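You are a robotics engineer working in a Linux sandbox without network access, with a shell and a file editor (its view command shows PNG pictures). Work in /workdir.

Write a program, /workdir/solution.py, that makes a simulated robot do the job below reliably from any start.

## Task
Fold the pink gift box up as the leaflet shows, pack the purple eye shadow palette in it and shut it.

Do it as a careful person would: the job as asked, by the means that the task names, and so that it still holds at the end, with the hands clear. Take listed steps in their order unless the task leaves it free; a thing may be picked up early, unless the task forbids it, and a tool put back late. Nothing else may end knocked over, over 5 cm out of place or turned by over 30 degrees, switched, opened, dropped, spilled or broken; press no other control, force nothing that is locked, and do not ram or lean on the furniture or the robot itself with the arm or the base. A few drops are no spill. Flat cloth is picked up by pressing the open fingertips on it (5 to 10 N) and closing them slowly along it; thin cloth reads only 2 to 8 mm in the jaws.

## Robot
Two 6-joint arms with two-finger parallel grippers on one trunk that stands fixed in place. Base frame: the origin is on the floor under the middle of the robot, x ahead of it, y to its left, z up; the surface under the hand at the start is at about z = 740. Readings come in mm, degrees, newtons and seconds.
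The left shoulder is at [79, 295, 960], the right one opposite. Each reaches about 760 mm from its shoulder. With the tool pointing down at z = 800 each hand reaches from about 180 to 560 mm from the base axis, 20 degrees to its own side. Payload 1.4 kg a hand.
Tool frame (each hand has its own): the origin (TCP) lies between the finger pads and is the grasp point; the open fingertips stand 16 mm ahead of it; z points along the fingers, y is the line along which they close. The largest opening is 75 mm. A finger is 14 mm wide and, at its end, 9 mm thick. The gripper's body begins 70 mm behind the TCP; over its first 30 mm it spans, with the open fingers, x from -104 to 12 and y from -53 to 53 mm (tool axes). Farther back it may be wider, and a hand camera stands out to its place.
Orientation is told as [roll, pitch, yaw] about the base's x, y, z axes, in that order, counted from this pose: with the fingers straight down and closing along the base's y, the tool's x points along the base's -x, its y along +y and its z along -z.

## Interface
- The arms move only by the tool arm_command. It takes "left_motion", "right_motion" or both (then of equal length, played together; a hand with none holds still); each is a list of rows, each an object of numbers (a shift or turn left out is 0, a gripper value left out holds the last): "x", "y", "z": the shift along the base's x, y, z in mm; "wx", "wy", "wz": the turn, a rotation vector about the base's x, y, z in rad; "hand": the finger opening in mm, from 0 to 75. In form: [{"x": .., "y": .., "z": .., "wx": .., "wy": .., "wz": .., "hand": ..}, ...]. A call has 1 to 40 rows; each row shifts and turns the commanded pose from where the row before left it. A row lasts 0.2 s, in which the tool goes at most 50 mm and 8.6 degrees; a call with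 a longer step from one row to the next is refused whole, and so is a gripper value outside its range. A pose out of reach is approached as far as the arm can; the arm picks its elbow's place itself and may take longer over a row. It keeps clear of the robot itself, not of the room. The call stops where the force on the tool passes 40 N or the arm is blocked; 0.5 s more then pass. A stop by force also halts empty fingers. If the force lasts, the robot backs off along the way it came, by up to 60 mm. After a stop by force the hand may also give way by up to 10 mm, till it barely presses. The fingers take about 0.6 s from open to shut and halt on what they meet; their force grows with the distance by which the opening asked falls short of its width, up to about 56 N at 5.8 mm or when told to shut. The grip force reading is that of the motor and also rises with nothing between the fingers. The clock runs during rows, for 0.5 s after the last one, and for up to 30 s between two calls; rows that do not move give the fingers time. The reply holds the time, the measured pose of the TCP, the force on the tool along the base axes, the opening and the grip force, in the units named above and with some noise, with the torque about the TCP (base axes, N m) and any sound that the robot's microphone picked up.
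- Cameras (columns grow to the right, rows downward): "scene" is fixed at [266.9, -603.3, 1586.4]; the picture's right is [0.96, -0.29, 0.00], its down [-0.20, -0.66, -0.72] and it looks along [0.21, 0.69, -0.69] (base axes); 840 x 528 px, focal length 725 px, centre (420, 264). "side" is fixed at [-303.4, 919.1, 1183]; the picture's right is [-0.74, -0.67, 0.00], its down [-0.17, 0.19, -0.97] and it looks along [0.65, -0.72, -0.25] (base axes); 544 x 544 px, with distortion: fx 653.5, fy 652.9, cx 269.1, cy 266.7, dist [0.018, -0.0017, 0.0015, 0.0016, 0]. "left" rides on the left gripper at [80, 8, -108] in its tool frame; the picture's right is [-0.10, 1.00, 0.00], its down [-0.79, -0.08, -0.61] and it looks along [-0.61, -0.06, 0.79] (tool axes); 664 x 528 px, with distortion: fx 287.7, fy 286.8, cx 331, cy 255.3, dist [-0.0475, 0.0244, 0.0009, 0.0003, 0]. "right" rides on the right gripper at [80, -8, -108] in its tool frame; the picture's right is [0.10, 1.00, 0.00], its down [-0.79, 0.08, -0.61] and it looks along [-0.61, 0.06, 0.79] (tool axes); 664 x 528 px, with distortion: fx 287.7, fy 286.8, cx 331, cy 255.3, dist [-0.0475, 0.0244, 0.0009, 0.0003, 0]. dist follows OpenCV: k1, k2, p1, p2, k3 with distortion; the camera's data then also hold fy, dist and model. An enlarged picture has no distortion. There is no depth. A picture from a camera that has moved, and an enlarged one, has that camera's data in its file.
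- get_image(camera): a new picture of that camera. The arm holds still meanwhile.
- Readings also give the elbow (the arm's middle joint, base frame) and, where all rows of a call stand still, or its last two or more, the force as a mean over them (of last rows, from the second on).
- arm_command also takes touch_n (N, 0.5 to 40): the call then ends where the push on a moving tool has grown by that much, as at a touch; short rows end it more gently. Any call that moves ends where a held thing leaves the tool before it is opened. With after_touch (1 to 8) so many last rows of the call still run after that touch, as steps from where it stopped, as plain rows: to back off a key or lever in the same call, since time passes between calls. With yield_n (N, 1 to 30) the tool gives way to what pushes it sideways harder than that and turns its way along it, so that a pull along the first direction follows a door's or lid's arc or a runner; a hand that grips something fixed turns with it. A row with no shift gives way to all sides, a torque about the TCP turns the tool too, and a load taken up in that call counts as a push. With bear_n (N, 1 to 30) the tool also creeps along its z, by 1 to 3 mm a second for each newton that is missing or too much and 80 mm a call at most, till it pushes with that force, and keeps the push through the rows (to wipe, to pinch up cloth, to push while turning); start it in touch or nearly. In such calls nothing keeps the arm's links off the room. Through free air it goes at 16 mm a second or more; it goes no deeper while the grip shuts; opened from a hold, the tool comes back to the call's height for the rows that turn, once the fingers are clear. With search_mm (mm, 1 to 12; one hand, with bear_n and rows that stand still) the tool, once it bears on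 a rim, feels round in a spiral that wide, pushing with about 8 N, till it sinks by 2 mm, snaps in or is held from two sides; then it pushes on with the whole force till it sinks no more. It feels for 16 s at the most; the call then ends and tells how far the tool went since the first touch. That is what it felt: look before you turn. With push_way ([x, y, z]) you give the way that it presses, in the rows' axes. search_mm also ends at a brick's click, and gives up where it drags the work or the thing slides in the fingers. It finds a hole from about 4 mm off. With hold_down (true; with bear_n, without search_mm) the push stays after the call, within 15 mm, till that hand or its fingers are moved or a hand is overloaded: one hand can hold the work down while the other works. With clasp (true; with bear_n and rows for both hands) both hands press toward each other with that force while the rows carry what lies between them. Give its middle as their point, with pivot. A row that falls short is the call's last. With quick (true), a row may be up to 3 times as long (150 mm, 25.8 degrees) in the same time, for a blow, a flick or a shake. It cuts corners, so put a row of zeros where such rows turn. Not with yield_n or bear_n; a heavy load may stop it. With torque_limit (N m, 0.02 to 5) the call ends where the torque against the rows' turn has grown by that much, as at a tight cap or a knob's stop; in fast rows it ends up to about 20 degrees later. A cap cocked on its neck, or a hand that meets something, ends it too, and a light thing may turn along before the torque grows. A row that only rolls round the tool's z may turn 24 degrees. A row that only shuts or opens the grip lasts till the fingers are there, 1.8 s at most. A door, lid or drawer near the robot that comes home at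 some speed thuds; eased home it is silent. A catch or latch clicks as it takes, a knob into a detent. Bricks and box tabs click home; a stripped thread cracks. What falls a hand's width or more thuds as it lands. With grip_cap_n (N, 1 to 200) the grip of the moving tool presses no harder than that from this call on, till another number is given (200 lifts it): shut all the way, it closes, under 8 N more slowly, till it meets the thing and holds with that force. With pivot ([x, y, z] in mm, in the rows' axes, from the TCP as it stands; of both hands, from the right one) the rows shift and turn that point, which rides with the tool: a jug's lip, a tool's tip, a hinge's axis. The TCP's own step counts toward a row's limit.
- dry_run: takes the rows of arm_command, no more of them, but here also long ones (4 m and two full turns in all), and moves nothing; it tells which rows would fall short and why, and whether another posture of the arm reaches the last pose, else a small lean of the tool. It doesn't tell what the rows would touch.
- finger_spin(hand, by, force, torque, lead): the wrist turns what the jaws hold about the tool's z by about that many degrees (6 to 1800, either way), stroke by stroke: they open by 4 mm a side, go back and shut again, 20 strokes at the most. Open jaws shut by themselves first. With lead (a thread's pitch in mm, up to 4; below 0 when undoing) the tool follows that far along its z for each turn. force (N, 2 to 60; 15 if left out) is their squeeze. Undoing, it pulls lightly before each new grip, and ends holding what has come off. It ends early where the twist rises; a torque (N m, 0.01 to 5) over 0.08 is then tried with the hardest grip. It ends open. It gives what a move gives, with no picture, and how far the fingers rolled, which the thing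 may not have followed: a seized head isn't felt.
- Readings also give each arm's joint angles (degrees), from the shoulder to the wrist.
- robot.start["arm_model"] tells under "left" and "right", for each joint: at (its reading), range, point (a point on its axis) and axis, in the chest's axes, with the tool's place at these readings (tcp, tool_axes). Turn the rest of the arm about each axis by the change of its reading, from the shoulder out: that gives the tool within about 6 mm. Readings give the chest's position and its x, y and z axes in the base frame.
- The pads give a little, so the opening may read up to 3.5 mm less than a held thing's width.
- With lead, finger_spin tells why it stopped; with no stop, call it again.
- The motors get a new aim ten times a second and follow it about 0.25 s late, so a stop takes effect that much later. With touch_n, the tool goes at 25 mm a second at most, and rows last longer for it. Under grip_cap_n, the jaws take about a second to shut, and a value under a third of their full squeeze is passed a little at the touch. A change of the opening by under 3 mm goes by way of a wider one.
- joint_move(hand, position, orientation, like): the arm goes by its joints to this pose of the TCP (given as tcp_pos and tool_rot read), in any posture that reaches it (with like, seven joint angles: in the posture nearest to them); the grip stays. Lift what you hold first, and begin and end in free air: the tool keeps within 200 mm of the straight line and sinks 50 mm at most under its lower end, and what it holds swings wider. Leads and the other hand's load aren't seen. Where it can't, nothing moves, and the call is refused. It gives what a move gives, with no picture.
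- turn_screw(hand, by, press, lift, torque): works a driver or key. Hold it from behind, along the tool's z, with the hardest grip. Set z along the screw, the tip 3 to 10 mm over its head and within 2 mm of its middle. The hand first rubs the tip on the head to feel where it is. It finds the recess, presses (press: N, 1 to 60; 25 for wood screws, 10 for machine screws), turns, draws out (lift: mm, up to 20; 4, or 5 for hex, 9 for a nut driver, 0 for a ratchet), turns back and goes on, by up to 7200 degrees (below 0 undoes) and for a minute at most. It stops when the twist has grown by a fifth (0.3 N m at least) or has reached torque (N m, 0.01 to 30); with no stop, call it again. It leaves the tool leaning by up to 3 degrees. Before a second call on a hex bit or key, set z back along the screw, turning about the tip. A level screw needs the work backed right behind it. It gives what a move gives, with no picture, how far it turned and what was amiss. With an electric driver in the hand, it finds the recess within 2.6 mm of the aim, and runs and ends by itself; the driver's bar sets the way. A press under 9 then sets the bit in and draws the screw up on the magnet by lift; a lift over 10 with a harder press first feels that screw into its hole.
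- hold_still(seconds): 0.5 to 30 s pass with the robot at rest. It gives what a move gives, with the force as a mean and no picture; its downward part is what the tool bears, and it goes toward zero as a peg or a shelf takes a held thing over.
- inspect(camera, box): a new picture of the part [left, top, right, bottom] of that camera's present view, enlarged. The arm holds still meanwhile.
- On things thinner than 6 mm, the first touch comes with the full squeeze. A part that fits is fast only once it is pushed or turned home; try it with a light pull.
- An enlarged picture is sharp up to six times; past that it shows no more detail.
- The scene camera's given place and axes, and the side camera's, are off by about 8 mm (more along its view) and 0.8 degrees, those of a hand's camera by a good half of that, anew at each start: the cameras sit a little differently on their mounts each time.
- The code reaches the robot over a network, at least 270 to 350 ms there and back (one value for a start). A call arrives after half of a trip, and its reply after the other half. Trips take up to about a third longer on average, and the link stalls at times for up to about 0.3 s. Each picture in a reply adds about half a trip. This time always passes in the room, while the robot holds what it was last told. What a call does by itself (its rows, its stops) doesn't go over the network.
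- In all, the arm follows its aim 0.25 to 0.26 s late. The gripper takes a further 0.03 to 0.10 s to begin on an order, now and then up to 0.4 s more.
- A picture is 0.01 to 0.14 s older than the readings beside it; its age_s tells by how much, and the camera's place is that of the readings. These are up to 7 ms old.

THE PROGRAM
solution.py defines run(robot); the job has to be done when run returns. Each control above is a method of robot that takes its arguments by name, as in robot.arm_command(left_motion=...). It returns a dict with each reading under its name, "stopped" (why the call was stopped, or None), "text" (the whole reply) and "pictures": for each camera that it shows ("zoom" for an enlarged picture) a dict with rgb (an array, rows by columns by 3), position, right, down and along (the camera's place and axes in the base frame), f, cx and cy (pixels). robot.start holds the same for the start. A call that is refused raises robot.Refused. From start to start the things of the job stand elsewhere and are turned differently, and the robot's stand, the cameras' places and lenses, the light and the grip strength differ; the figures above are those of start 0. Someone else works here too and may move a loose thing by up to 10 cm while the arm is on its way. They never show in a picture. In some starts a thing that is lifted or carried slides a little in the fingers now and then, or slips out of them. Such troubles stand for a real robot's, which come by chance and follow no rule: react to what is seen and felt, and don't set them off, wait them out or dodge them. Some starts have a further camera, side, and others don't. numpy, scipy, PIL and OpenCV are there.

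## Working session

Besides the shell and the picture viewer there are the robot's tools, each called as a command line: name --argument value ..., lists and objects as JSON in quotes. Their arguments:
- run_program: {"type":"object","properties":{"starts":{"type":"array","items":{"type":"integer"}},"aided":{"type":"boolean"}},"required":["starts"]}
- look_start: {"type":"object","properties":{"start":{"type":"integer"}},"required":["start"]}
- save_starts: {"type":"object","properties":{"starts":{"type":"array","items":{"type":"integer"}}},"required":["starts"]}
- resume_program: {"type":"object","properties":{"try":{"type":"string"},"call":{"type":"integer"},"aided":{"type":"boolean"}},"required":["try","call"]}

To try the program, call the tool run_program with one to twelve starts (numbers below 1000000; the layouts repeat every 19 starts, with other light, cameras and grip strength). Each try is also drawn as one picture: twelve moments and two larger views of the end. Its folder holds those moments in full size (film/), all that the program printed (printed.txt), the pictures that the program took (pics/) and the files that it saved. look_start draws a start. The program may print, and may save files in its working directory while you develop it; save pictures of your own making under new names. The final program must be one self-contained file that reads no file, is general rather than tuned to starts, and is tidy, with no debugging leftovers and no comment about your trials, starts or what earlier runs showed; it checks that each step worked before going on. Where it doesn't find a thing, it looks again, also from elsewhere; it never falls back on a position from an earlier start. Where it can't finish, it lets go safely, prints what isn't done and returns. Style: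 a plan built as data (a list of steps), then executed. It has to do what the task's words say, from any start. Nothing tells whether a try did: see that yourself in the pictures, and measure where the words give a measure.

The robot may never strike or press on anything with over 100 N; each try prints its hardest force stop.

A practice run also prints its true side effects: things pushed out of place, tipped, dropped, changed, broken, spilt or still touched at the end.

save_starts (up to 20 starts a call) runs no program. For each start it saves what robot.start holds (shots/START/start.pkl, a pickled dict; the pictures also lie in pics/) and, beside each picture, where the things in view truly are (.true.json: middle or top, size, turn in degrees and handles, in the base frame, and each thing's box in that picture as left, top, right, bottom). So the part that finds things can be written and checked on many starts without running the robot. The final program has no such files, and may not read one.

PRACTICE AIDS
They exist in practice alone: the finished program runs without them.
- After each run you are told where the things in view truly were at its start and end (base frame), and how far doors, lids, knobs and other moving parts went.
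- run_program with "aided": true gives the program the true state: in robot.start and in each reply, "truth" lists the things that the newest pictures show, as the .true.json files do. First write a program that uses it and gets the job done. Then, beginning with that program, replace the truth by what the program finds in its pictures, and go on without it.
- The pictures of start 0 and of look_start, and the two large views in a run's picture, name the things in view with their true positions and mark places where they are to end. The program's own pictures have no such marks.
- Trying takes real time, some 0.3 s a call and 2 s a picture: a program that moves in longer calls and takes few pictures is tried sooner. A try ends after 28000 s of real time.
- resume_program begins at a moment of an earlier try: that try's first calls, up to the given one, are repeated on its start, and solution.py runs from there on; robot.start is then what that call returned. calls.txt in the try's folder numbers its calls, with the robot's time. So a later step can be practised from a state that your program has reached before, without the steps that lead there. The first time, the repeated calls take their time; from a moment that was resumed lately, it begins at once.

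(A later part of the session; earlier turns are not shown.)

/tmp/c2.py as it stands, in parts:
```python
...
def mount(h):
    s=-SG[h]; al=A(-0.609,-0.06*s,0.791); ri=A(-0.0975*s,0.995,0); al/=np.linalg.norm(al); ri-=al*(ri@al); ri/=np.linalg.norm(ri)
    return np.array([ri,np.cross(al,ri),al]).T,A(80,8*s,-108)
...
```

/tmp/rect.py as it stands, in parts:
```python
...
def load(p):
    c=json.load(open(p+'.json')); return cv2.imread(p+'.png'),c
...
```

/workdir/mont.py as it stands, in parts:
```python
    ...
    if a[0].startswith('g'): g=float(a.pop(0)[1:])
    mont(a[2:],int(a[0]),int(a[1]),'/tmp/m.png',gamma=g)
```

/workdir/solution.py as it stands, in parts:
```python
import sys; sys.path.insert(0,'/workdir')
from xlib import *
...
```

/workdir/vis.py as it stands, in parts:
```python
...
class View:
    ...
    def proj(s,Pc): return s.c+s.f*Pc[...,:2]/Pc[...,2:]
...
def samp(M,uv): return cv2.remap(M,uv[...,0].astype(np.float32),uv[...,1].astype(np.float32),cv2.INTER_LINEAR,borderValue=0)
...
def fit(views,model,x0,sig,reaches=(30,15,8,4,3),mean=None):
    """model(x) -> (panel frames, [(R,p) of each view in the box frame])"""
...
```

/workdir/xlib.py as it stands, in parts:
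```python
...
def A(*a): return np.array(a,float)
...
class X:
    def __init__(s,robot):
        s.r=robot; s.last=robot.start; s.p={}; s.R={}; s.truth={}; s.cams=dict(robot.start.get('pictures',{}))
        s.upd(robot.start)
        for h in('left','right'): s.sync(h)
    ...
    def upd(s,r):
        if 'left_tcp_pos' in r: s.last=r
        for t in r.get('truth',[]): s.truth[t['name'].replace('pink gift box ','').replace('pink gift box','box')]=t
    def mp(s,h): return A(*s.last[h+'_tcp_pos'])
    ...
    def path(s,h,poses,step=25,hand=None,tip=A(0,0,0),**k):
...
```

```bash
cd /workdir; cat > /tmp/top.py <<'EOF'
import sys; sys.path.insert(0,'/workdir')
from vis import *
o=[]
for s,cam in ((1,'scene'),(3,'scene'),(5,'scene'),(6,'scene'),(10,'scene'),(15,'scene'),(7,'scene'),(18,'scene')):
    st=pickle.load(open(f'shots/{s}/start.pkl','rb')); v=View(st['pictures'][cam])
    ys,xs=np.meshgrid(np.arange(600,-500,-2.5),np.arange(850,0,-2.5))
    P=np.stack([xs,ys,740+0*xs],-1); Pc=(P-v.p)@v.R; im=samp(v.rgb,v.proj(Pc))[...,::-1].copy()
    im=(255*(im/255.)**0.7).astype(np.uint8)
    for x in range(100,850,100): cv2.line(im,(0,int((850-x)/2.5)),(440,int((850-x)/2.5)),(0,200,0),1); cv2.putText(im,str(x),(0,int((850-x)/2.5)),0,.35,(0,255,255))
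    for y in range(-400,600,200): cv2.line(im,(int((600-y)/2.5),0),(int((600-y)/2.5),340),(0,200,0),1); cv2.putText(im,str(y),(int((600-y)/2.5),335),0,.35,(0,255,255))
    cv2.putText(im,str(s),(400,20),0,.7,(0,0,255),2); o.append(im)
cv2.imwrite('/tmp/m.png',np.vstack([np.hstack(o[:4]),np.hstack(o[4:])]))
EOF
python3 /tmp/top.py
```

```text
(no output)
```

View /tmp/m.png

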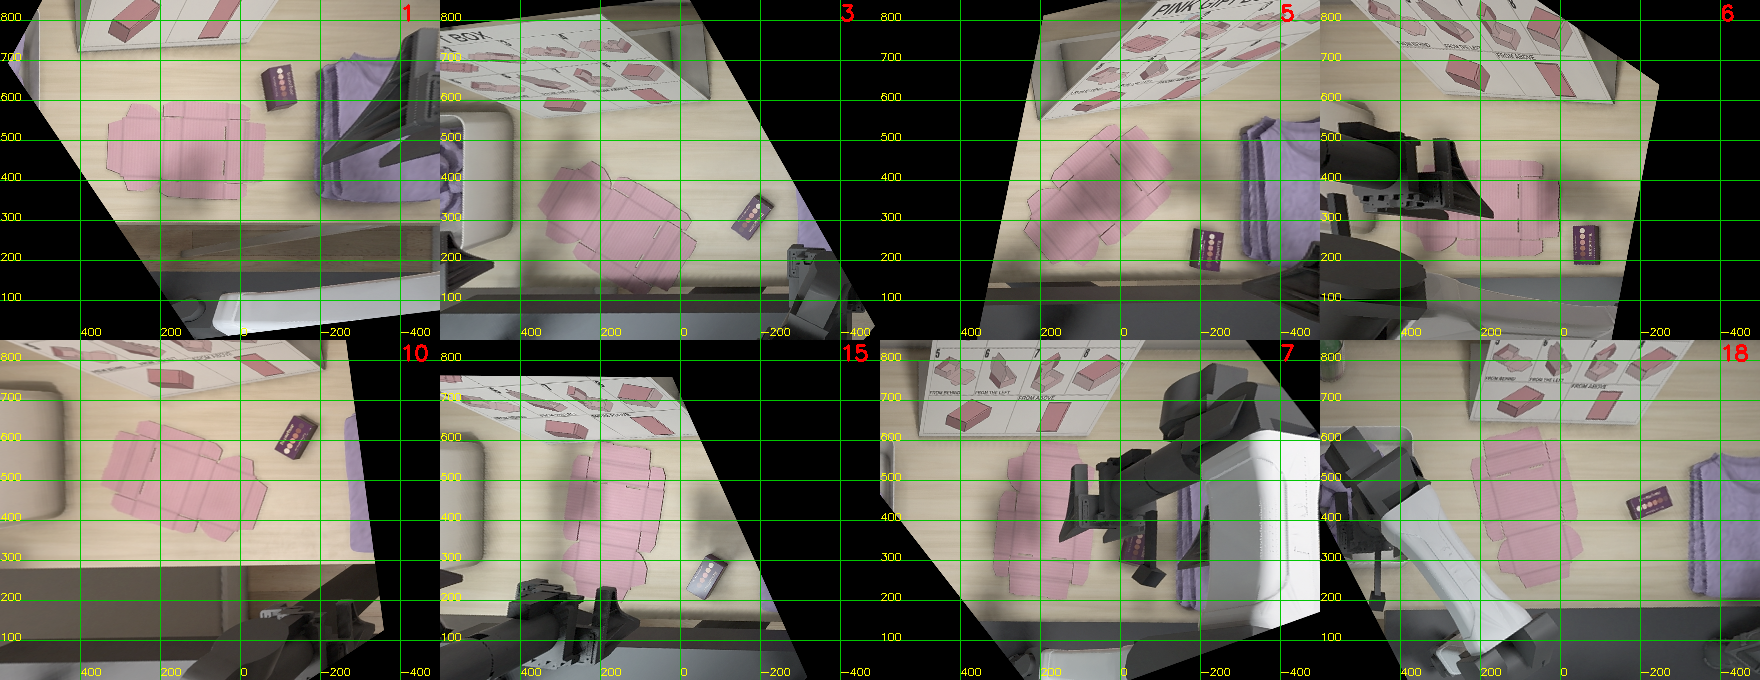

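```bash
cd /workdir
cat > core.py <<'EOF'
import numpy as np, cv2, pickle, time
from scipy.spatial.transform import Rotation

HANDS = ("left", "right")
TABLE = 740.0


def vec(*a):
    return np.array(a, float)


def shift(x=0.0, y=0.0, z=0.0):
    T = np.eye(4)
    T[:3, 3] = x, y, z
    return T


def _turn(i, j, deg):
    T = np.eye(4)
    c, s = np.cos(np.radians(deg)), np.sin(np.radians(deg))
    T[i, i], T[i, j], T[j, i], T[j, j] = c, -s, s, c
    return T


def rx(deg):
    return _turn(1, 2, deg)


def ry(deg):
    return _turn(2, 0, deg)


def rz(deg):
    return _turn(0, 1, deg)


def twist(x):
    """Pose from a shift (mm) and a rotation vector (degrees)."""
    T = shift(*x[:3])
    T[:3, :3] = cv2.Rodrigues(np.radians(np.array(x[3:6], float)))[0]
    return T


def untwist(T):
    return np.r_[T[:3, 3], np.degrees(Rotation.from_matrix(T[:3, :3]).as_rotvec())]


def inv(T):
    I = np.eye(4)
    I[:3, :3] = T[:3, :3].T
    I[:3, 3] = -T[:3, :3].T @ T[:3, 3]
    return I


def apply(T, P):
    return np.asarray(P, float) @ T[:3, :3].T + T[:3, 3]


def gap(A, B):
    """Shift and turn, in the common outer frame, that lead from pose A to pose B."""
    return np.r_[B[:3, 3] - A[:3, 3], untwist(B @ inv(A))[3:]]


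def blend(A, B, u):
    d = gap(A, B) * u
    T = twist(np.r_[0, 0, 0, d[3:]]) @ A
    T[:3, 3] = A[:3, 3] + d[:3]
    return T


DOWN = ry(180)
TIP = shift(z=16)
LINKS = (20.0, 264.0, 252.2, 74.0)
ELBOW_BEND = 13.76
WRIST_TO_TIP = shift(44, 0, 166.3) @ TIP
Q_LOW, Q_HIGH = vec(-148, -88, 18, -88, -88, -118), vec(148, 118, 175, 88, 88, 118)
STIFFNESS = np.radians(vec(80, 80, 80, 10, 10, 10))
STICTION = vec(0.1, 0.3, 0.2, 0.2, 0.15, 0.15)
CAL_MEAN = np.r_[np.zeros(18), 0.05, 0.05, 0.15, 0.5, 0.5, 0.5]
CAL_SPREAD = np.r_[2, 2, 2, 4, 3, 4, 4, 4, 4, .5, .5, .5, 10, 10, 5, 1, 1, .5, .01, .08, .1, .2, .2, .01]


class Arm:
    def __init__(self, hand, start):
        self.hand, self.sign = hand, (-1 if hand == "left" else 1)
        self.root = shift(60, -300 * self.sign, 960)
        self.cal = CAL_MEAN.copy()
        along, right = vec(-0.609, 0.06 * self.sign, 0.791), vec(0.0975 * self.sign, 0.995, 0)
        along /= np.linalg.norm(along)
        right -= along * (right @ along)
        right /= np.linalg.norm(right)
        self.mount = shift(80, -8 * self.sign, -124)
        self.mount[:3, :3] = np.array([right, np.cross(along, right), along]).T
        self.read(start)
        self.aim_q = self.q.copy()
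        self.bias = np.zeros(6)
        self.drag = np.zeros(6)
        self.goal, self.push = self.pose(), np.zeros(3)
        self.opening = self.width

    def read(self, reply):
        h, j = self.hand, reply[self.hand + "_joint angles"]
        self.q = vec(self.sign * j[0], j[1], j[3], j[4], self.sign * (j[5] - 90), self.sign * j[6])
        r = reply[h + "_tool_rot"]
        q = self.solve(shift(*reply[h + "_tcp_pos"]) @ rz(r[2]) @ ry(r[1]) @ rx(r[0]) @ DOWN @ TIP)
        if q is not None and np.abs(q - self.q).max() < 0.5:
            self.q = (self.q + q) / 2
        self.width = reply[h + "_grip_width"]

    def chain(self, q):
        steps = (rz(q[0]), shift(LINKS[0]) @ ry(q[1]), shift(z=LINKS[1]) @ ry(q[2] - ELBOW_BEND),
                 shift(z=LINKS[2]) @ ry(q[3] + ELBOW_BEND), shift(z=LINKS[3]) @ rx(q[4]), rz(q[5]), WRIST_TO_TIP)
        frames = [self.root]
        for step in steps:
            frames.append(frames[-1] @ step)
        return np.array(frames[1:])

    def solve(self, T):
        w = (inv(self.root) @ T @ inv(WRIST_TO_TIP))[:3, 3]
        heading = np.degrees(np.arctan2(w[1], w[0]))
        M = (rz(-heading) @ T)[:3, :3]
        pitch = np.arctan2(M[0, 2], M[2, 2]) % (2 * np.pi)
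        r, z = np.hypot(w[0], w[1]) - LINKS[0] - LINKS[3] * np.sin(pitch), w[2] - LINKS[3] * np.cos(pitch)
        c = (r * r + z * z - LINKS[1] ** 2 - LINKS[2] ** 2) / (2 * LINKS[1] * LINKS[2])
        if abs(c) > 1:
            return None
        elbow = np.arccos(c)
        shoulder = np.arctan2(r, z) - np.arctan2(LINKS[2] * np.sin(elbow), LINKS[1] + LINKS[2] * c)
        q = np.degrees(vec(0, shoulder, elbow, pitch - shoulder - elbow, -np.arcsin(M[1, 2]), np.arctan2(M[1, 0], M[1, 1])))
        return q + vec(heading, 0, ELBOW_BEND, -ELBOW_BEND, 0, 0)

    def levers(self, q):
        """Joint torques (N m) for each newton at the fingertips, and those of the arm's weight."""
        C = self.chain(q)
        P, axes = C[:, :3, 3], C[np.arange(6), :3, [2, 1, 1, 1, 0, 2]]
        centres = np.array([(P[1] + P[2]) / 2, (P[2] + P[3]) / 2, (P[3] + P[4]) / 2, P[4], P[4] + 70 * axes[5]])
        weights = -9.81 * np.triu(np.ones((6, 6)))[:, 1:] * vec(1.2, 1.0, 0.45, 0.4, 0.6)
        arm = (weights[:, :, None] * (centres[None] - P[:6, None])).sum(1)
        return np.cross(axes, P[6] - P[:6]) / 1000, (axes[:, 0] * arm[:, 1] - axes[:, 1] * arm[:, 0]) / 1000

    def _slip(self, cal):
        return self.root @ twist(cal[12:18]) @ inv(self.root)

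    def true_pose(self, q, torque, cal=None):
        cal = self.cal if cal is None else cal
        return self._slip(cal) @ self.chain(q + cal[:6] + cal[18:] * torque)[6]

    def pose(self, push=(0, 0, 0)):
        J, weight = self.levers(self.q)
        return self.true_pose(self.q, weight - J @ push)

    def camera(self, cal=None):
        return self.mount @ twist((self.cal if cal is None else cal)[6:12])

    def plan(self, T, push):
        """Motor angles at which the fingertips truly are at T, and the aim that makes them push so."""
        q = self.solve(inv(self._slip(self.cal)) @ T)
        if q is None:
            return None, None
        J, weight = self.levers(q)
        q = q - self.cal[:6] - self.cal[18:] * (weight - J @ push)
        return q, q + J @ push / STIFFNESS

    def margin(self, T, push=(0, 0, 0)):
        q = self.plan(T, push)[1]
        return -99 if q is None else min((q - Q_LOW).min(), (Q_HIGH - q).min())

    def force(self):
        """Push of the fingertips, from how far the joints lag behind their aim."""
        J = self.levers(self.q)[0]
        w = 1 / (STICTION * STIFFNESS + 0.03)
        return np.linalg.lstsq(J * w[:, None], (self.aim_q - self.bias - self.q) * STIFFNESS * w, rcond=None)[0]


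class Trouble(Exception):
    pass


class Way:
    """A way point of the fingertips."""
    def __init__(self, T, push=(0, 0, 0), opening=None, speed=60):
        self.T, self.push, self.opening, self.speed = T, np.array(push, float), opening, speed


class Body:
    def __init__(self, robot):
        self.robot = robot
        self.arms = {h: Arm(h, robot.start) for h in HANDS}
        self.reply = robot.start
        self.heard = []

    def take(self, reply):
        self.reply = reply
        for arm in self.arms.values():
            arm.read(reply)

    def _track(self, arm, ways):
        out, T, push, opening = [], arm.goal, arm.push, arm.opening
        for way in ways:
            d = gap(T, way.T)
            end = opening if way.opening is None else way.opening
            n = int(np.ceil(max(1, np.linalg.norm(d[:3]) / (0.2 * way.speed), np.linalg.norm(d[3:]) / min(7, 0.07 * way.speed),
                                np.linalg.norm(way.push - push) / 2.5, abs(end - opening) / (0.4 * way.speed))))
            out += [(blend(T, way.T, u), push + u * (way.push - push), opening + u * (end - opening)) for u in np.arange(1, n + 1) / n]
            T, push, opening = way.T, way.push, end
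        return out

    def _rows(self, arm, track):
        rows, states = [], []
        last_q, aim, drag, opening = arm.plan(arm.goal, arm.push)[0], arm.aim_q, arm.drag, arm.opening
        for T, push, width in track:
            q, want = arm.plan(T, push)
            if q is None or (want < Q_LOW - 2).any() or (want > Q_HIGH - 1).any():
                raise Trouble("the %s arm cannot reach %s" % (arm.hand, T[:3, 3].round()))
            drag = np.clip(drag + (q - last_q), -STICTION, STICTION)
            want = want + drag + arm.bias
            d = gap(arm.chain(aim)[6] @ inv(TIP), arm.chain(want)[6] @ inv(TIP))
            row = dict(zip(("x", "y", "z", "wx", "wy", "wz"), map(float, np.r_[d[:3], np.radians(d[3:])])))
            if abs(width - opening) > 1e-6:
                row["hand"] = float(np.clip(width, 0, 75))
            rows.append(row)
            states.append((T, push, width, want, drag))
            last_q, aim, opening = q, want, width
        return rows, states

    def move(self, **ways):
        options = ways.pop("options", {})
        tracks = {h: self._track(self.arms[h], w) for h, w in ways.items()}
        n = max(map(len, tracks.values()))
        plans = {h: self._rows(self.arms[h], t + t[-1:] * (n - len(t))) for h, t in tracks.items()}
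        for i in range(0, n, 40):
            self.take(self.robot.arm_command(**{h + "_motion": rows[i:i + 40] for h, (rows, _) in plans.items()}, **options))
            extra = [l for l in self.reply["text"].split("\n") if not l.startswith(("left_", "right_", "chest", "clock"))]
            if extra:
                print("   NOTE", self.reply["clock"], extra)
            for h, (_, states) in plans.items():
                arm = self.arms[h]
                arm.goal, arm.push, arm.opening, arm.aim_q, arm.drag = states[min(i + 40, n) - 1]
            if self.reply["stopped"] or "short" in self.reply["text"]:
                raise Trouble("a move was stopped")

    def settle(self, hand, within=1.0, tries=3):
        """In free air: bring the fingertips to their goal in spite of the joints' friction."""
        arm = self.arms[hand]
        for _ in range(tries):
            if np.linalg.norm(gap(arm.pose(), arm.goal)[:3]) < within:
                break
            miss = arm.plan(arm.goal, arm.push)[0] - arm.q
            keep, arm.bias = arm.bias, arm.bias + miss
            self.move(**{hand: [Way(arm.goal, arm.push)]})
            arm.bias = keep
EOF
cat > see.py <<'EOF'
from core import *
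import vis
from vis import View, frames, fit, draw


def flat(p):
    return shift(p[0], p[1], TABLE) @ rz(p[2])


class Eyes:
    def __init__(self, body):
        self.body, self.robot = body, body.robot
        self.shots = []
        self.box = None

    def view(self, camera):
        return View(self.robot.get_image(camera=camera)["pictures"][camera])

    def survey(self, hand, loose=1.0):
        """Measure the hand camera's pose over the flat blank and keep it for the calibration."""
        arm, v, F = self.body.arms[hand], self.view(hand), frames({})
        guess = inv(flat(self.box)) @ arm.pose() @ arm.camera()
        model = lambda x: (F, [((guess @ twist(x))[:3, :3], (guess @ twist(x))[:3, 3])])
        x, info = fit([v], model, np.zeros(6), vec(15, 15, 15, 4, 4, 4), (40, 30, 15, 8, 4, 3) if loose else (15, 8, 4, 3))
        good = info["n"] > 60 and info["rms"] < 0.7
        if good:
            W = np.linalg.inv(np.linalg.cholesky(info["cov"] + np.diag(vec(.5, .5, .5, .15, .15, .15) ** 2)))
            self.shots.append((hand, arm.q.copy(), arm.levers(arm.q)[1], guess @ twist(x), W))
        return good, x, info

    def calibrate(self):
        from scipy.optimize import least_squares
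        arms, box0 = self.body.arms, self.box.copy()
        def split(x):
            return {h: CAL_MEAN + CAL_SPREAD * x[24 * i:24 * i + 24] for i, h in enumerate(HANDS)}, box0 + x[48:] * vec(20, 20, 5)
        def misses(x):
            cal, box = split(x)
            B = inv(flat(box))
            return [W @ untwist(inv(seen) @ B @ arms[h].true_pose(q, w, cal[h]) @ arms[h].camera(cal[h])) for h, q, w, seen, W in self.shots]
        x0 = np.r_[np.concatenate([(arms[h].cal - CAL_MEAN) / CAL_SPREAD for h in HANDS]), 0, 0, 0]
        r = least_squares(lambda x: np.concatenate(misses(x) + [x]), x0, max_nfev=6)
        cal, self.box = split(r.x)
        for h in HANDS:
            arm = arms[h]
            q = arm.plan(arm.goal, arm.push)[0]
            arm.cal = cal[h]
            arm.goal = arm.true_pose(q, arm.levers(q)[1])
        return np.array([np.linalg.norm(m) for m in misses(r.x)])
EOF
cat > dev.py <<'EOF'
from see import *
np.set_printoptions(suppress=True,precision=1,linewidth=170)
SHORT={'pink gift box':'box','purple eye shadow palette':'pal','left side':'sideL','right side':'sideR','left front ear':'fearL','right front ear':'fearR','left back ear':'bearL','right back ear':'bearR','front wall':'front','wall top':'top','inner wall':'inner','back wall':'back','lid':'lid','lid flap':'flap','left lid wing':'wingL','right lid wing':'wingR'}
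class Spy:
    """wraps the robot and keeps the newest truth"""
    def __init__(s,robot): s._r=robot; s.start=robot.start; s.Refused=robot.Refused; s.T={}; s.clock=0; s.note(robot.start)
    def note(s,r):
        s.clock=r.get('clock',s.clock)
        for t in r.get('truth',[]):
            n=SHORT.get(t['name']) or SHORT.get(t['name'].replace('pink gift box ',''))
            if n: s.T[n]=dict(t,at=s.clock)
    def __getattr__(s,n):
        def f(**k):
            r=getattr(s._r,n)(**k); s.note(r); s.calls=getattr(s,'calls',0)+1 if 'calls' in s.__dict__ else 1; return r
        return f
    def box(s): b=s.T['box']; return vec(*b['centre'][:2],b['yaw'])
    def ang(s,*ns): return ' '.join('%s=%s%s'%(n,s.T[n]['now'] if n in s.T else None,'' if n in s.T and s.T[n]['at']==s.clock else '?') for n in ns)
PARK={'left':shift(270,330,930)@DOWN,'right':shift(270,-330,930)@DOWN}
def quick_cal(body,eyes,n=8):
    rs=np.random.RandomState(1); c=apply(flat(eyes.box),[0,30,0])
    body.move(**{h:[Way(PARK[h],speed=180)] for h in HANDS})
    for h in HANDS:
        arm=body.arms[h]; P=[]
        while len(P)<n:
            T=shift(*np.clip(c[:2]+rs.uniform(-70,70,2),[280,-100],[450,250]),rs.uniform(780,850))@rx(rs.uniform(-30,30))@ry(rs.uniform(-25,10))@rz(rs.uniform(-110,110))@DOWN
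            cam=(T@arm.mount)[:3,3]
            if arm.margin(T)>10 and cam[2]>840 and cam[0]>230: P.append(T)
        P.sort(key=lambda T:arm.solve(T)[5])
        for T in P:
            body.move(**{h:[Way(T,speed=180,opening=75)]}); eyes.survey(h)
        body.move(**{h:[Way(PARK[h],speed=180)]})
    print('cal',eyes.calibrate().max().round(1),len(eyes.shots),eyes.box)
def save(name,body,eyes,extra=None):
    pickle.dump(({h:body.arms[h].__dict__ for h in HANDS},{k:v for k,v in eyes.__dict__.items() if k not in('body','robot')},extra),open(name+'.pkl','wb'))
    print('SAVED',name,'after call',body.robot.calls)
def load(path,body,eyes):
    a,e,extra=pickle.load(open(path,'rb'))
    for h in HANDS: body.arms[h].__dict__.update(a[h])
    eyes.__dict__.update(e); return extra
EOF
cat > solution.py <<'EOF'
import sys; sys.path.insert(0,'/workdir')
from dev import *
def run(robot):
    robot=Spy(robot); body=Body(robot); eyes=Eyes(body); eyes.box=robot.box()
    quick_cal(body,eyes); print(robot.box()); save('cal',body,eyes)
    B=flat(eyes.box); Rb=B[:3,:3]; L,R=body.arms['left'],body.arms['right']
    def show(tag):
        T=inv(B)@R.pose(R.push); print(tag,T[:3,3],'tilt %.1f'%np.degrees(np.arcsin(-T[0,2])),'F',Rb.T@R.force(),robot.ang('sideR','sideL'),robot.box())
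    HL=lambda x,y,z:B@shift(x,y,z)@ry(-25)@rz(90)@DOWN
    body.move(left=[Way(HL(-40,0,60),speed=150,opening=0),Way(HL(-40,0,6)),Way(HL(-40,0,6),(0,0,-14))])
    # closed gripper; leading face 8 mm from the middle
    HR=lambda x,y,z,t=0:B@shift(x+8,y,z)@ry(t)@rx(12)@rz(90)@DOWN
    f=lambda x,z:Rb@vec(x,0,z)
    body.move(right=[Way(HR(128,0,60),speed=150,opening=0),Way(HR(128,0,8))]); body.settle('right'); show('above')
    body.move(right=[Way(HR(128,0,1.5),f(0,-2),speed=20)]); show('down')
    body.move(right=[Way(HR(119.5,0,1.5),f(-2,-2),speed=20),Way(HR(119.5,0,1.5),f(-6,-1),speed=20)]); show('in')
    for a in (0,3,6,10,20,30):
        body.move(right=[Way(HR(76.5+43*np.cos(np.radians(a)),0,1.5+43*np.sin(np.radians(a))),f(-6+a/6,1),speed=20)]); show('up%d'%a)
    eyes.view('right')
    if robot.T['sideR']['now']>10:
      for u,z in ((96,18),(77,25),(62,25),(50,18)):
        body.move(right=[Way(HR(u,0,z,15),f(-1,0),speed=40)]); show('fold')
        body.move(right=[Way(HR(u+10,0,max(z,25),15)),Way(HR(125,0,15,15))]); show(' free')
        body.take(robot.hold_still(seconds=2)); show(' free')
      eyes.view('right'); body.take(robot.hold_still(seconds=10)); show(' free')
EOF
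python3 - <<'EOF'
import sys; sys.path.insert(0,'/workdir')
from dev import *
st=pickle.load(open('/workdir/shots/7/start.pkl','rb'))
B=flat([373,186,-96])
a=Arm('right',st); print(a.q,a.pose()[:3,3],st['right_tcp_pos'],a.levers(a.q)[1])
for rxx in (12,-12):
  print([round(a.margin(B@shift(x+8,0,z)@ry(t)@rx(rxx)@rz(90)@DOWN,B[:3,:3]@vec(f,0,0))) for x,z,t,f in ((128,60,0,0),(120,1,0,-6),(110,22,0,-1),(50,18,15,-1))])
EOF
```

```text
[48.8 26.5 78.1 75.6 -0.1 48.6] [269.6 -10.1 931.3] [272.0, -7.4, 952.5] [ 0.   8.3  4.8 -0.   0.  -0. ]
[37, 53, 41, 55]
[5, 15, -99, 7]
```

run_program --starts '[7]' --aided true

```text
start 7: the program ran to its end; ended at 88 s after 48 calls; force stops 0; side effects: gift box is still touched; picture: runs/008_start7/film.png
truly, at the start (base frame, mm): pink gift box middle [373.0, 186.0, 741.0], turned -96.0 degrees; purple eye shadow palette middle [352.0, -36.0, 749.0], turned 166.0 degrees; pink gift box inside top [374.0, 186.0, 743.0], turned -96.0 degrees; pink gift box right front ear middle [283.0, 97.0, 741.0], turned to -0.0 degrees (shut 90.0, open 0.0); pink gift box right side middle [363.0, 88.0, 741.0], turned to -0.0 degrees (shut 90.0, open 0.0); pink gift box left front ear middle [303.0, 292.0, 741.0], turned to -0.0 degrees (shut 90.0, open 0.0); pink gift box front wall middle [295.0, 194.0, 741.0], turned to -0.0 degrees (shut 90.0, open 0.0); pink gift box wall top middle [270.0, 197.0, 741.0], turned to -0.0 degrees (shut 90.0, open 0.0); pink gift box left side middle [383.0, 284.0, 741.0], turned to -0.0 degrees (shut 90.0, open 0.0); pink gift box inner wall middle [246.0, 199.0, 741.0], turned to 0.0 degrees (shut 90.0, open 0.0); pink gift box right back ear middle [440.0, 81.0, 741.0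], turned to 0.0 degrees (shut 90.0, open 0.0); pink gift box left back ear middle [460.0, 275.0, 741.0], turned to 0.0 degrees (shut 90.0, open 0.0); pink gift box back wall middle [451.0, 178.0, 741.0], turned to -0.0 degrees (shut 90.0, open 0.0); pink gift box right lid wing middle [517.0, 83.0, 741.0], turned to 0.0 degrees (shut 90.0, open 0.0); pink gift box left lid wing middle [535.0, 257.0, 741.0], turned to 0.0 degrees (shut 90.0, open 0.0); folded lilac t-shirt middle [369.0, -284.0, 769.0], turned -89.0 degrees
truly, at the end (base frame, mm): pink gift box middle [373.0, 187.0, 741.0], turned -96.0 degrees; purple eye shadow palette middle [352.0, -36.0, 749.0], turned 166.0 degrees; pink gift box inside top [375.0, 186.0, 743.0], turned -96.0 degrees; pink gift box right side middle [363.0, 89.0, 742.0], turned to 0.0 degrees (shut 90.0, open 0.0); pink gift box left side middle [383.0, 284.0, 742.0], turned to 0.3 degrees (shut 90.0, open 0.0); pink gift box front wall middle [295.0, 195.0, 742.0], turned to 0.0 degrees (shut 90.0, open 0.0); pink gift box right back ear middle [440.0, 81.0, 742.0], turned to 0.0 degrees (shut 90.0, open 0.0); pink gift box right front ear middle [283.0, 97.0, 742.0], turned to -0.0 degrees (shut 90.0, open 0.0); pink gift box left front ear middle [303.0, 292.0, 742.0], turned to 0.0 degrees (shut 90.0, open 0.0); pink gift box left back ear middle [460.0, 276.0, 742.0], turned to 0.1 degrees (shut 90.0, open 0.0); pink gift box back wall middle [451.0, 179.0, 742.0], turned to 0.2 degrees (shut 90.0, open 0.0); pink gift box wall top middle [270.0, 197.0, 742.0], turned to -0.0 degrees (shut 90.0, open 0.0); pink gift box inner wall middle [246.0, 200.0, 742.0], turned to -0.0 degrees (shut 90.0, open 0.0); pink gift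 box left lid wing middle [535.0, 258.0, 742.0], turned to 0.0 degrees (shut 90.0, open 0.0); pink gift box lid middle [523.0, 171.0, 742.0], turned to 0.0 degrees (shut 90.0, open 0.0); pink gift box right lid wing middle [517.0, 84.0, 742.0], turned to -0.0 degrees (shut 90.0, open 0.0)
truly, parts that move: pink gift box right front ear turns from 90 (shut) to 0 (open) degrees: -0 at the start, -0 to -0 on the way, -0 at the end; pink gift box right side turns from 90 (shut) to 0 (open) degrees: -0 at the start, -0 to 9 on the way, 0 at the end; pink gift box left front ear turns from 90 (shut) to 0 (open) degrees: -0 at the start, -0 to -0 on the way, 0 at the end; pink gift box front wall turns from 90 (shut) to 0 (open) degrees: -0 at the start, -0 to -0 on the way, 0 at the end; pink gift box wall top turns from 90 (shut) to 0 (open) degrees: -0 at the start, -0 to -0 on the way, -0 at the end; pink gift box left side turns from 90 (shut) to 0 (open) degrees: -0 at the start, -0 to 0.3 on the way, 0.3 at the end; pink gift box inner wall turns from 90 (shut) to 0 (open) degrees: 0 at the start, 0 to 0 on the way, -0 at the end; pink gift box right back ear turns from 90 (shut) to 0 (open) degrees: 0 at the start, 0 to 0 on the way, 0 at the end
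 NOTE 40.9 ["right joints allow a turn about the tool's z of: [90.0, -140.0]"]
   NOTE 43.7 ["right joints allow a turn about the tool's z of: [90.0, -140.0]"]
   NOTE 46.5 ["right joints allow a turn about the tool's z of: [70.0, -160.0]"]
   NOTE 49.1 ["right joints allow a turn about the tool's z of: [50.0, -180.0]"]
   NOTE 52.1 ["right joints allow a turn about the tool's z of: [40.0, -30.0]"]
   NOTE 55.0 ["right joints allow a turn about the tool's z of: [10.0, -220.0]"]
   NOTE 57.4 ["right joints allow a turn about the tool's z of: [10.0, -230.0]"]
   NOTE 62.1 ["right joints allow a turn about the tool's z of: [130.0, -120.0]"]
cal 2.6 16 [367.4 192.7 -94.9]
[373. 186. -96.]
SAVED cal after call 35
   NOTE 70.3 ["left joints allow a turn about the tool's z of: [110.0, -130.0]"]
   NOTE 75.0 ["right joints allow a turn about the tool's z of: [60.0, -180.0]"]
   NOTE 76.1 ["right joints allow a turn about the tool's z of: [60.0, -180.0]"]
   NOTE 77.2 ["right joints allow a turn about the tool's z of: [60.0, -180.0]"]
above [135.6   0.4   7.9] tilt -0.0 F [-0.1  0.  -0.3] sideR=0.0 sideL=0.0 [373. 186. -96.]
   NOTE 78.5 ["right joints allow a turn about the tool's z of: [60.0, -180.0]"]
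down [138.9  -2.3  -0.4] tilt -0.6 F [-0.2  0.1 -2.3] sideR=0.0 sideL=0.0 [373. 186. -96.]
   NOTE 80.4 ["right joints allow a turn about the tool's z of: [60.0, -180.0]"]
in [126.4  -2.2  -1.1] tilt 0.2 F [-5.8  0.2  0. ] sideR=0.0 sideL=0.0 [373. 186. -96.]
   NOTE 81.6 ["right joints allow a turn about the tool's z of: [60.0, -180.0]"]
up0 [126.4  -1.5  -0.6] tilt 0.4 F [-5.8  0.   2.2] sideR=0.7 sideL=0.0 [373. 186. -96.]
   NOTE 82.8 ["right joints allow a turn about the tool's z of: [60.0, -180.0]"]
up3 [126.3  -1.9   2.5] tilt 0.3 F [-5.1 -0.   2.5] sideR=4.8 sideL=0.0 [373. 186. -96.]
   NOTE 83.8 ["right joints allow a turn about the tool's z of: [60.0, -180.0]"]
up6 [125.7  -1.5   3.5] tilt 0.5 F [-4.5 -0.1  3.4] sideR=5.7 sideL=0.1 [373. 186. -96.]
   NOTE 84.9 ["right joints allow a turn about the tool's z of: [60.0, -180.0]"]
up10 [125.2  -1.4   6.1] tilt 0.3 F [-3.9 -0.1  3.3] sideR=9.0 sideL=0.1 [373. 186. -96.]
   NOTE 86.4 ["right joints allow a turn about the tool's z of: [60.0, -180.0]"]
up20 [103.1   6.3  28.3] tilt 4.6 F [-0.4 -0.4  0.2] sideR=-0.0 sideL=0.3 [373. 187. -96.]
   NOTE 87.7 ["right joints allow a turn about the tool's z of: [60.0, -180.0]"]
up30 [111.1   1.7  30.5] tilt 2.2 F [ 0.1 -0.   0.7] sideR=-0.0 sideL=0.3 [373. 187. -96.]
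```

```bash
cd /workdir && ls && wc -l *.py
```

```text
__pycache__
core.py
dev.py
mont.py
pics
runs
see.py
shots
solution.py
start0
vis.py
xlib.py
  251 core.py
   39 dev.py
   17 mont.py
   48 see.py
   25 solution.py
  119 vis.py
   74 xlib.py
  573 total
```

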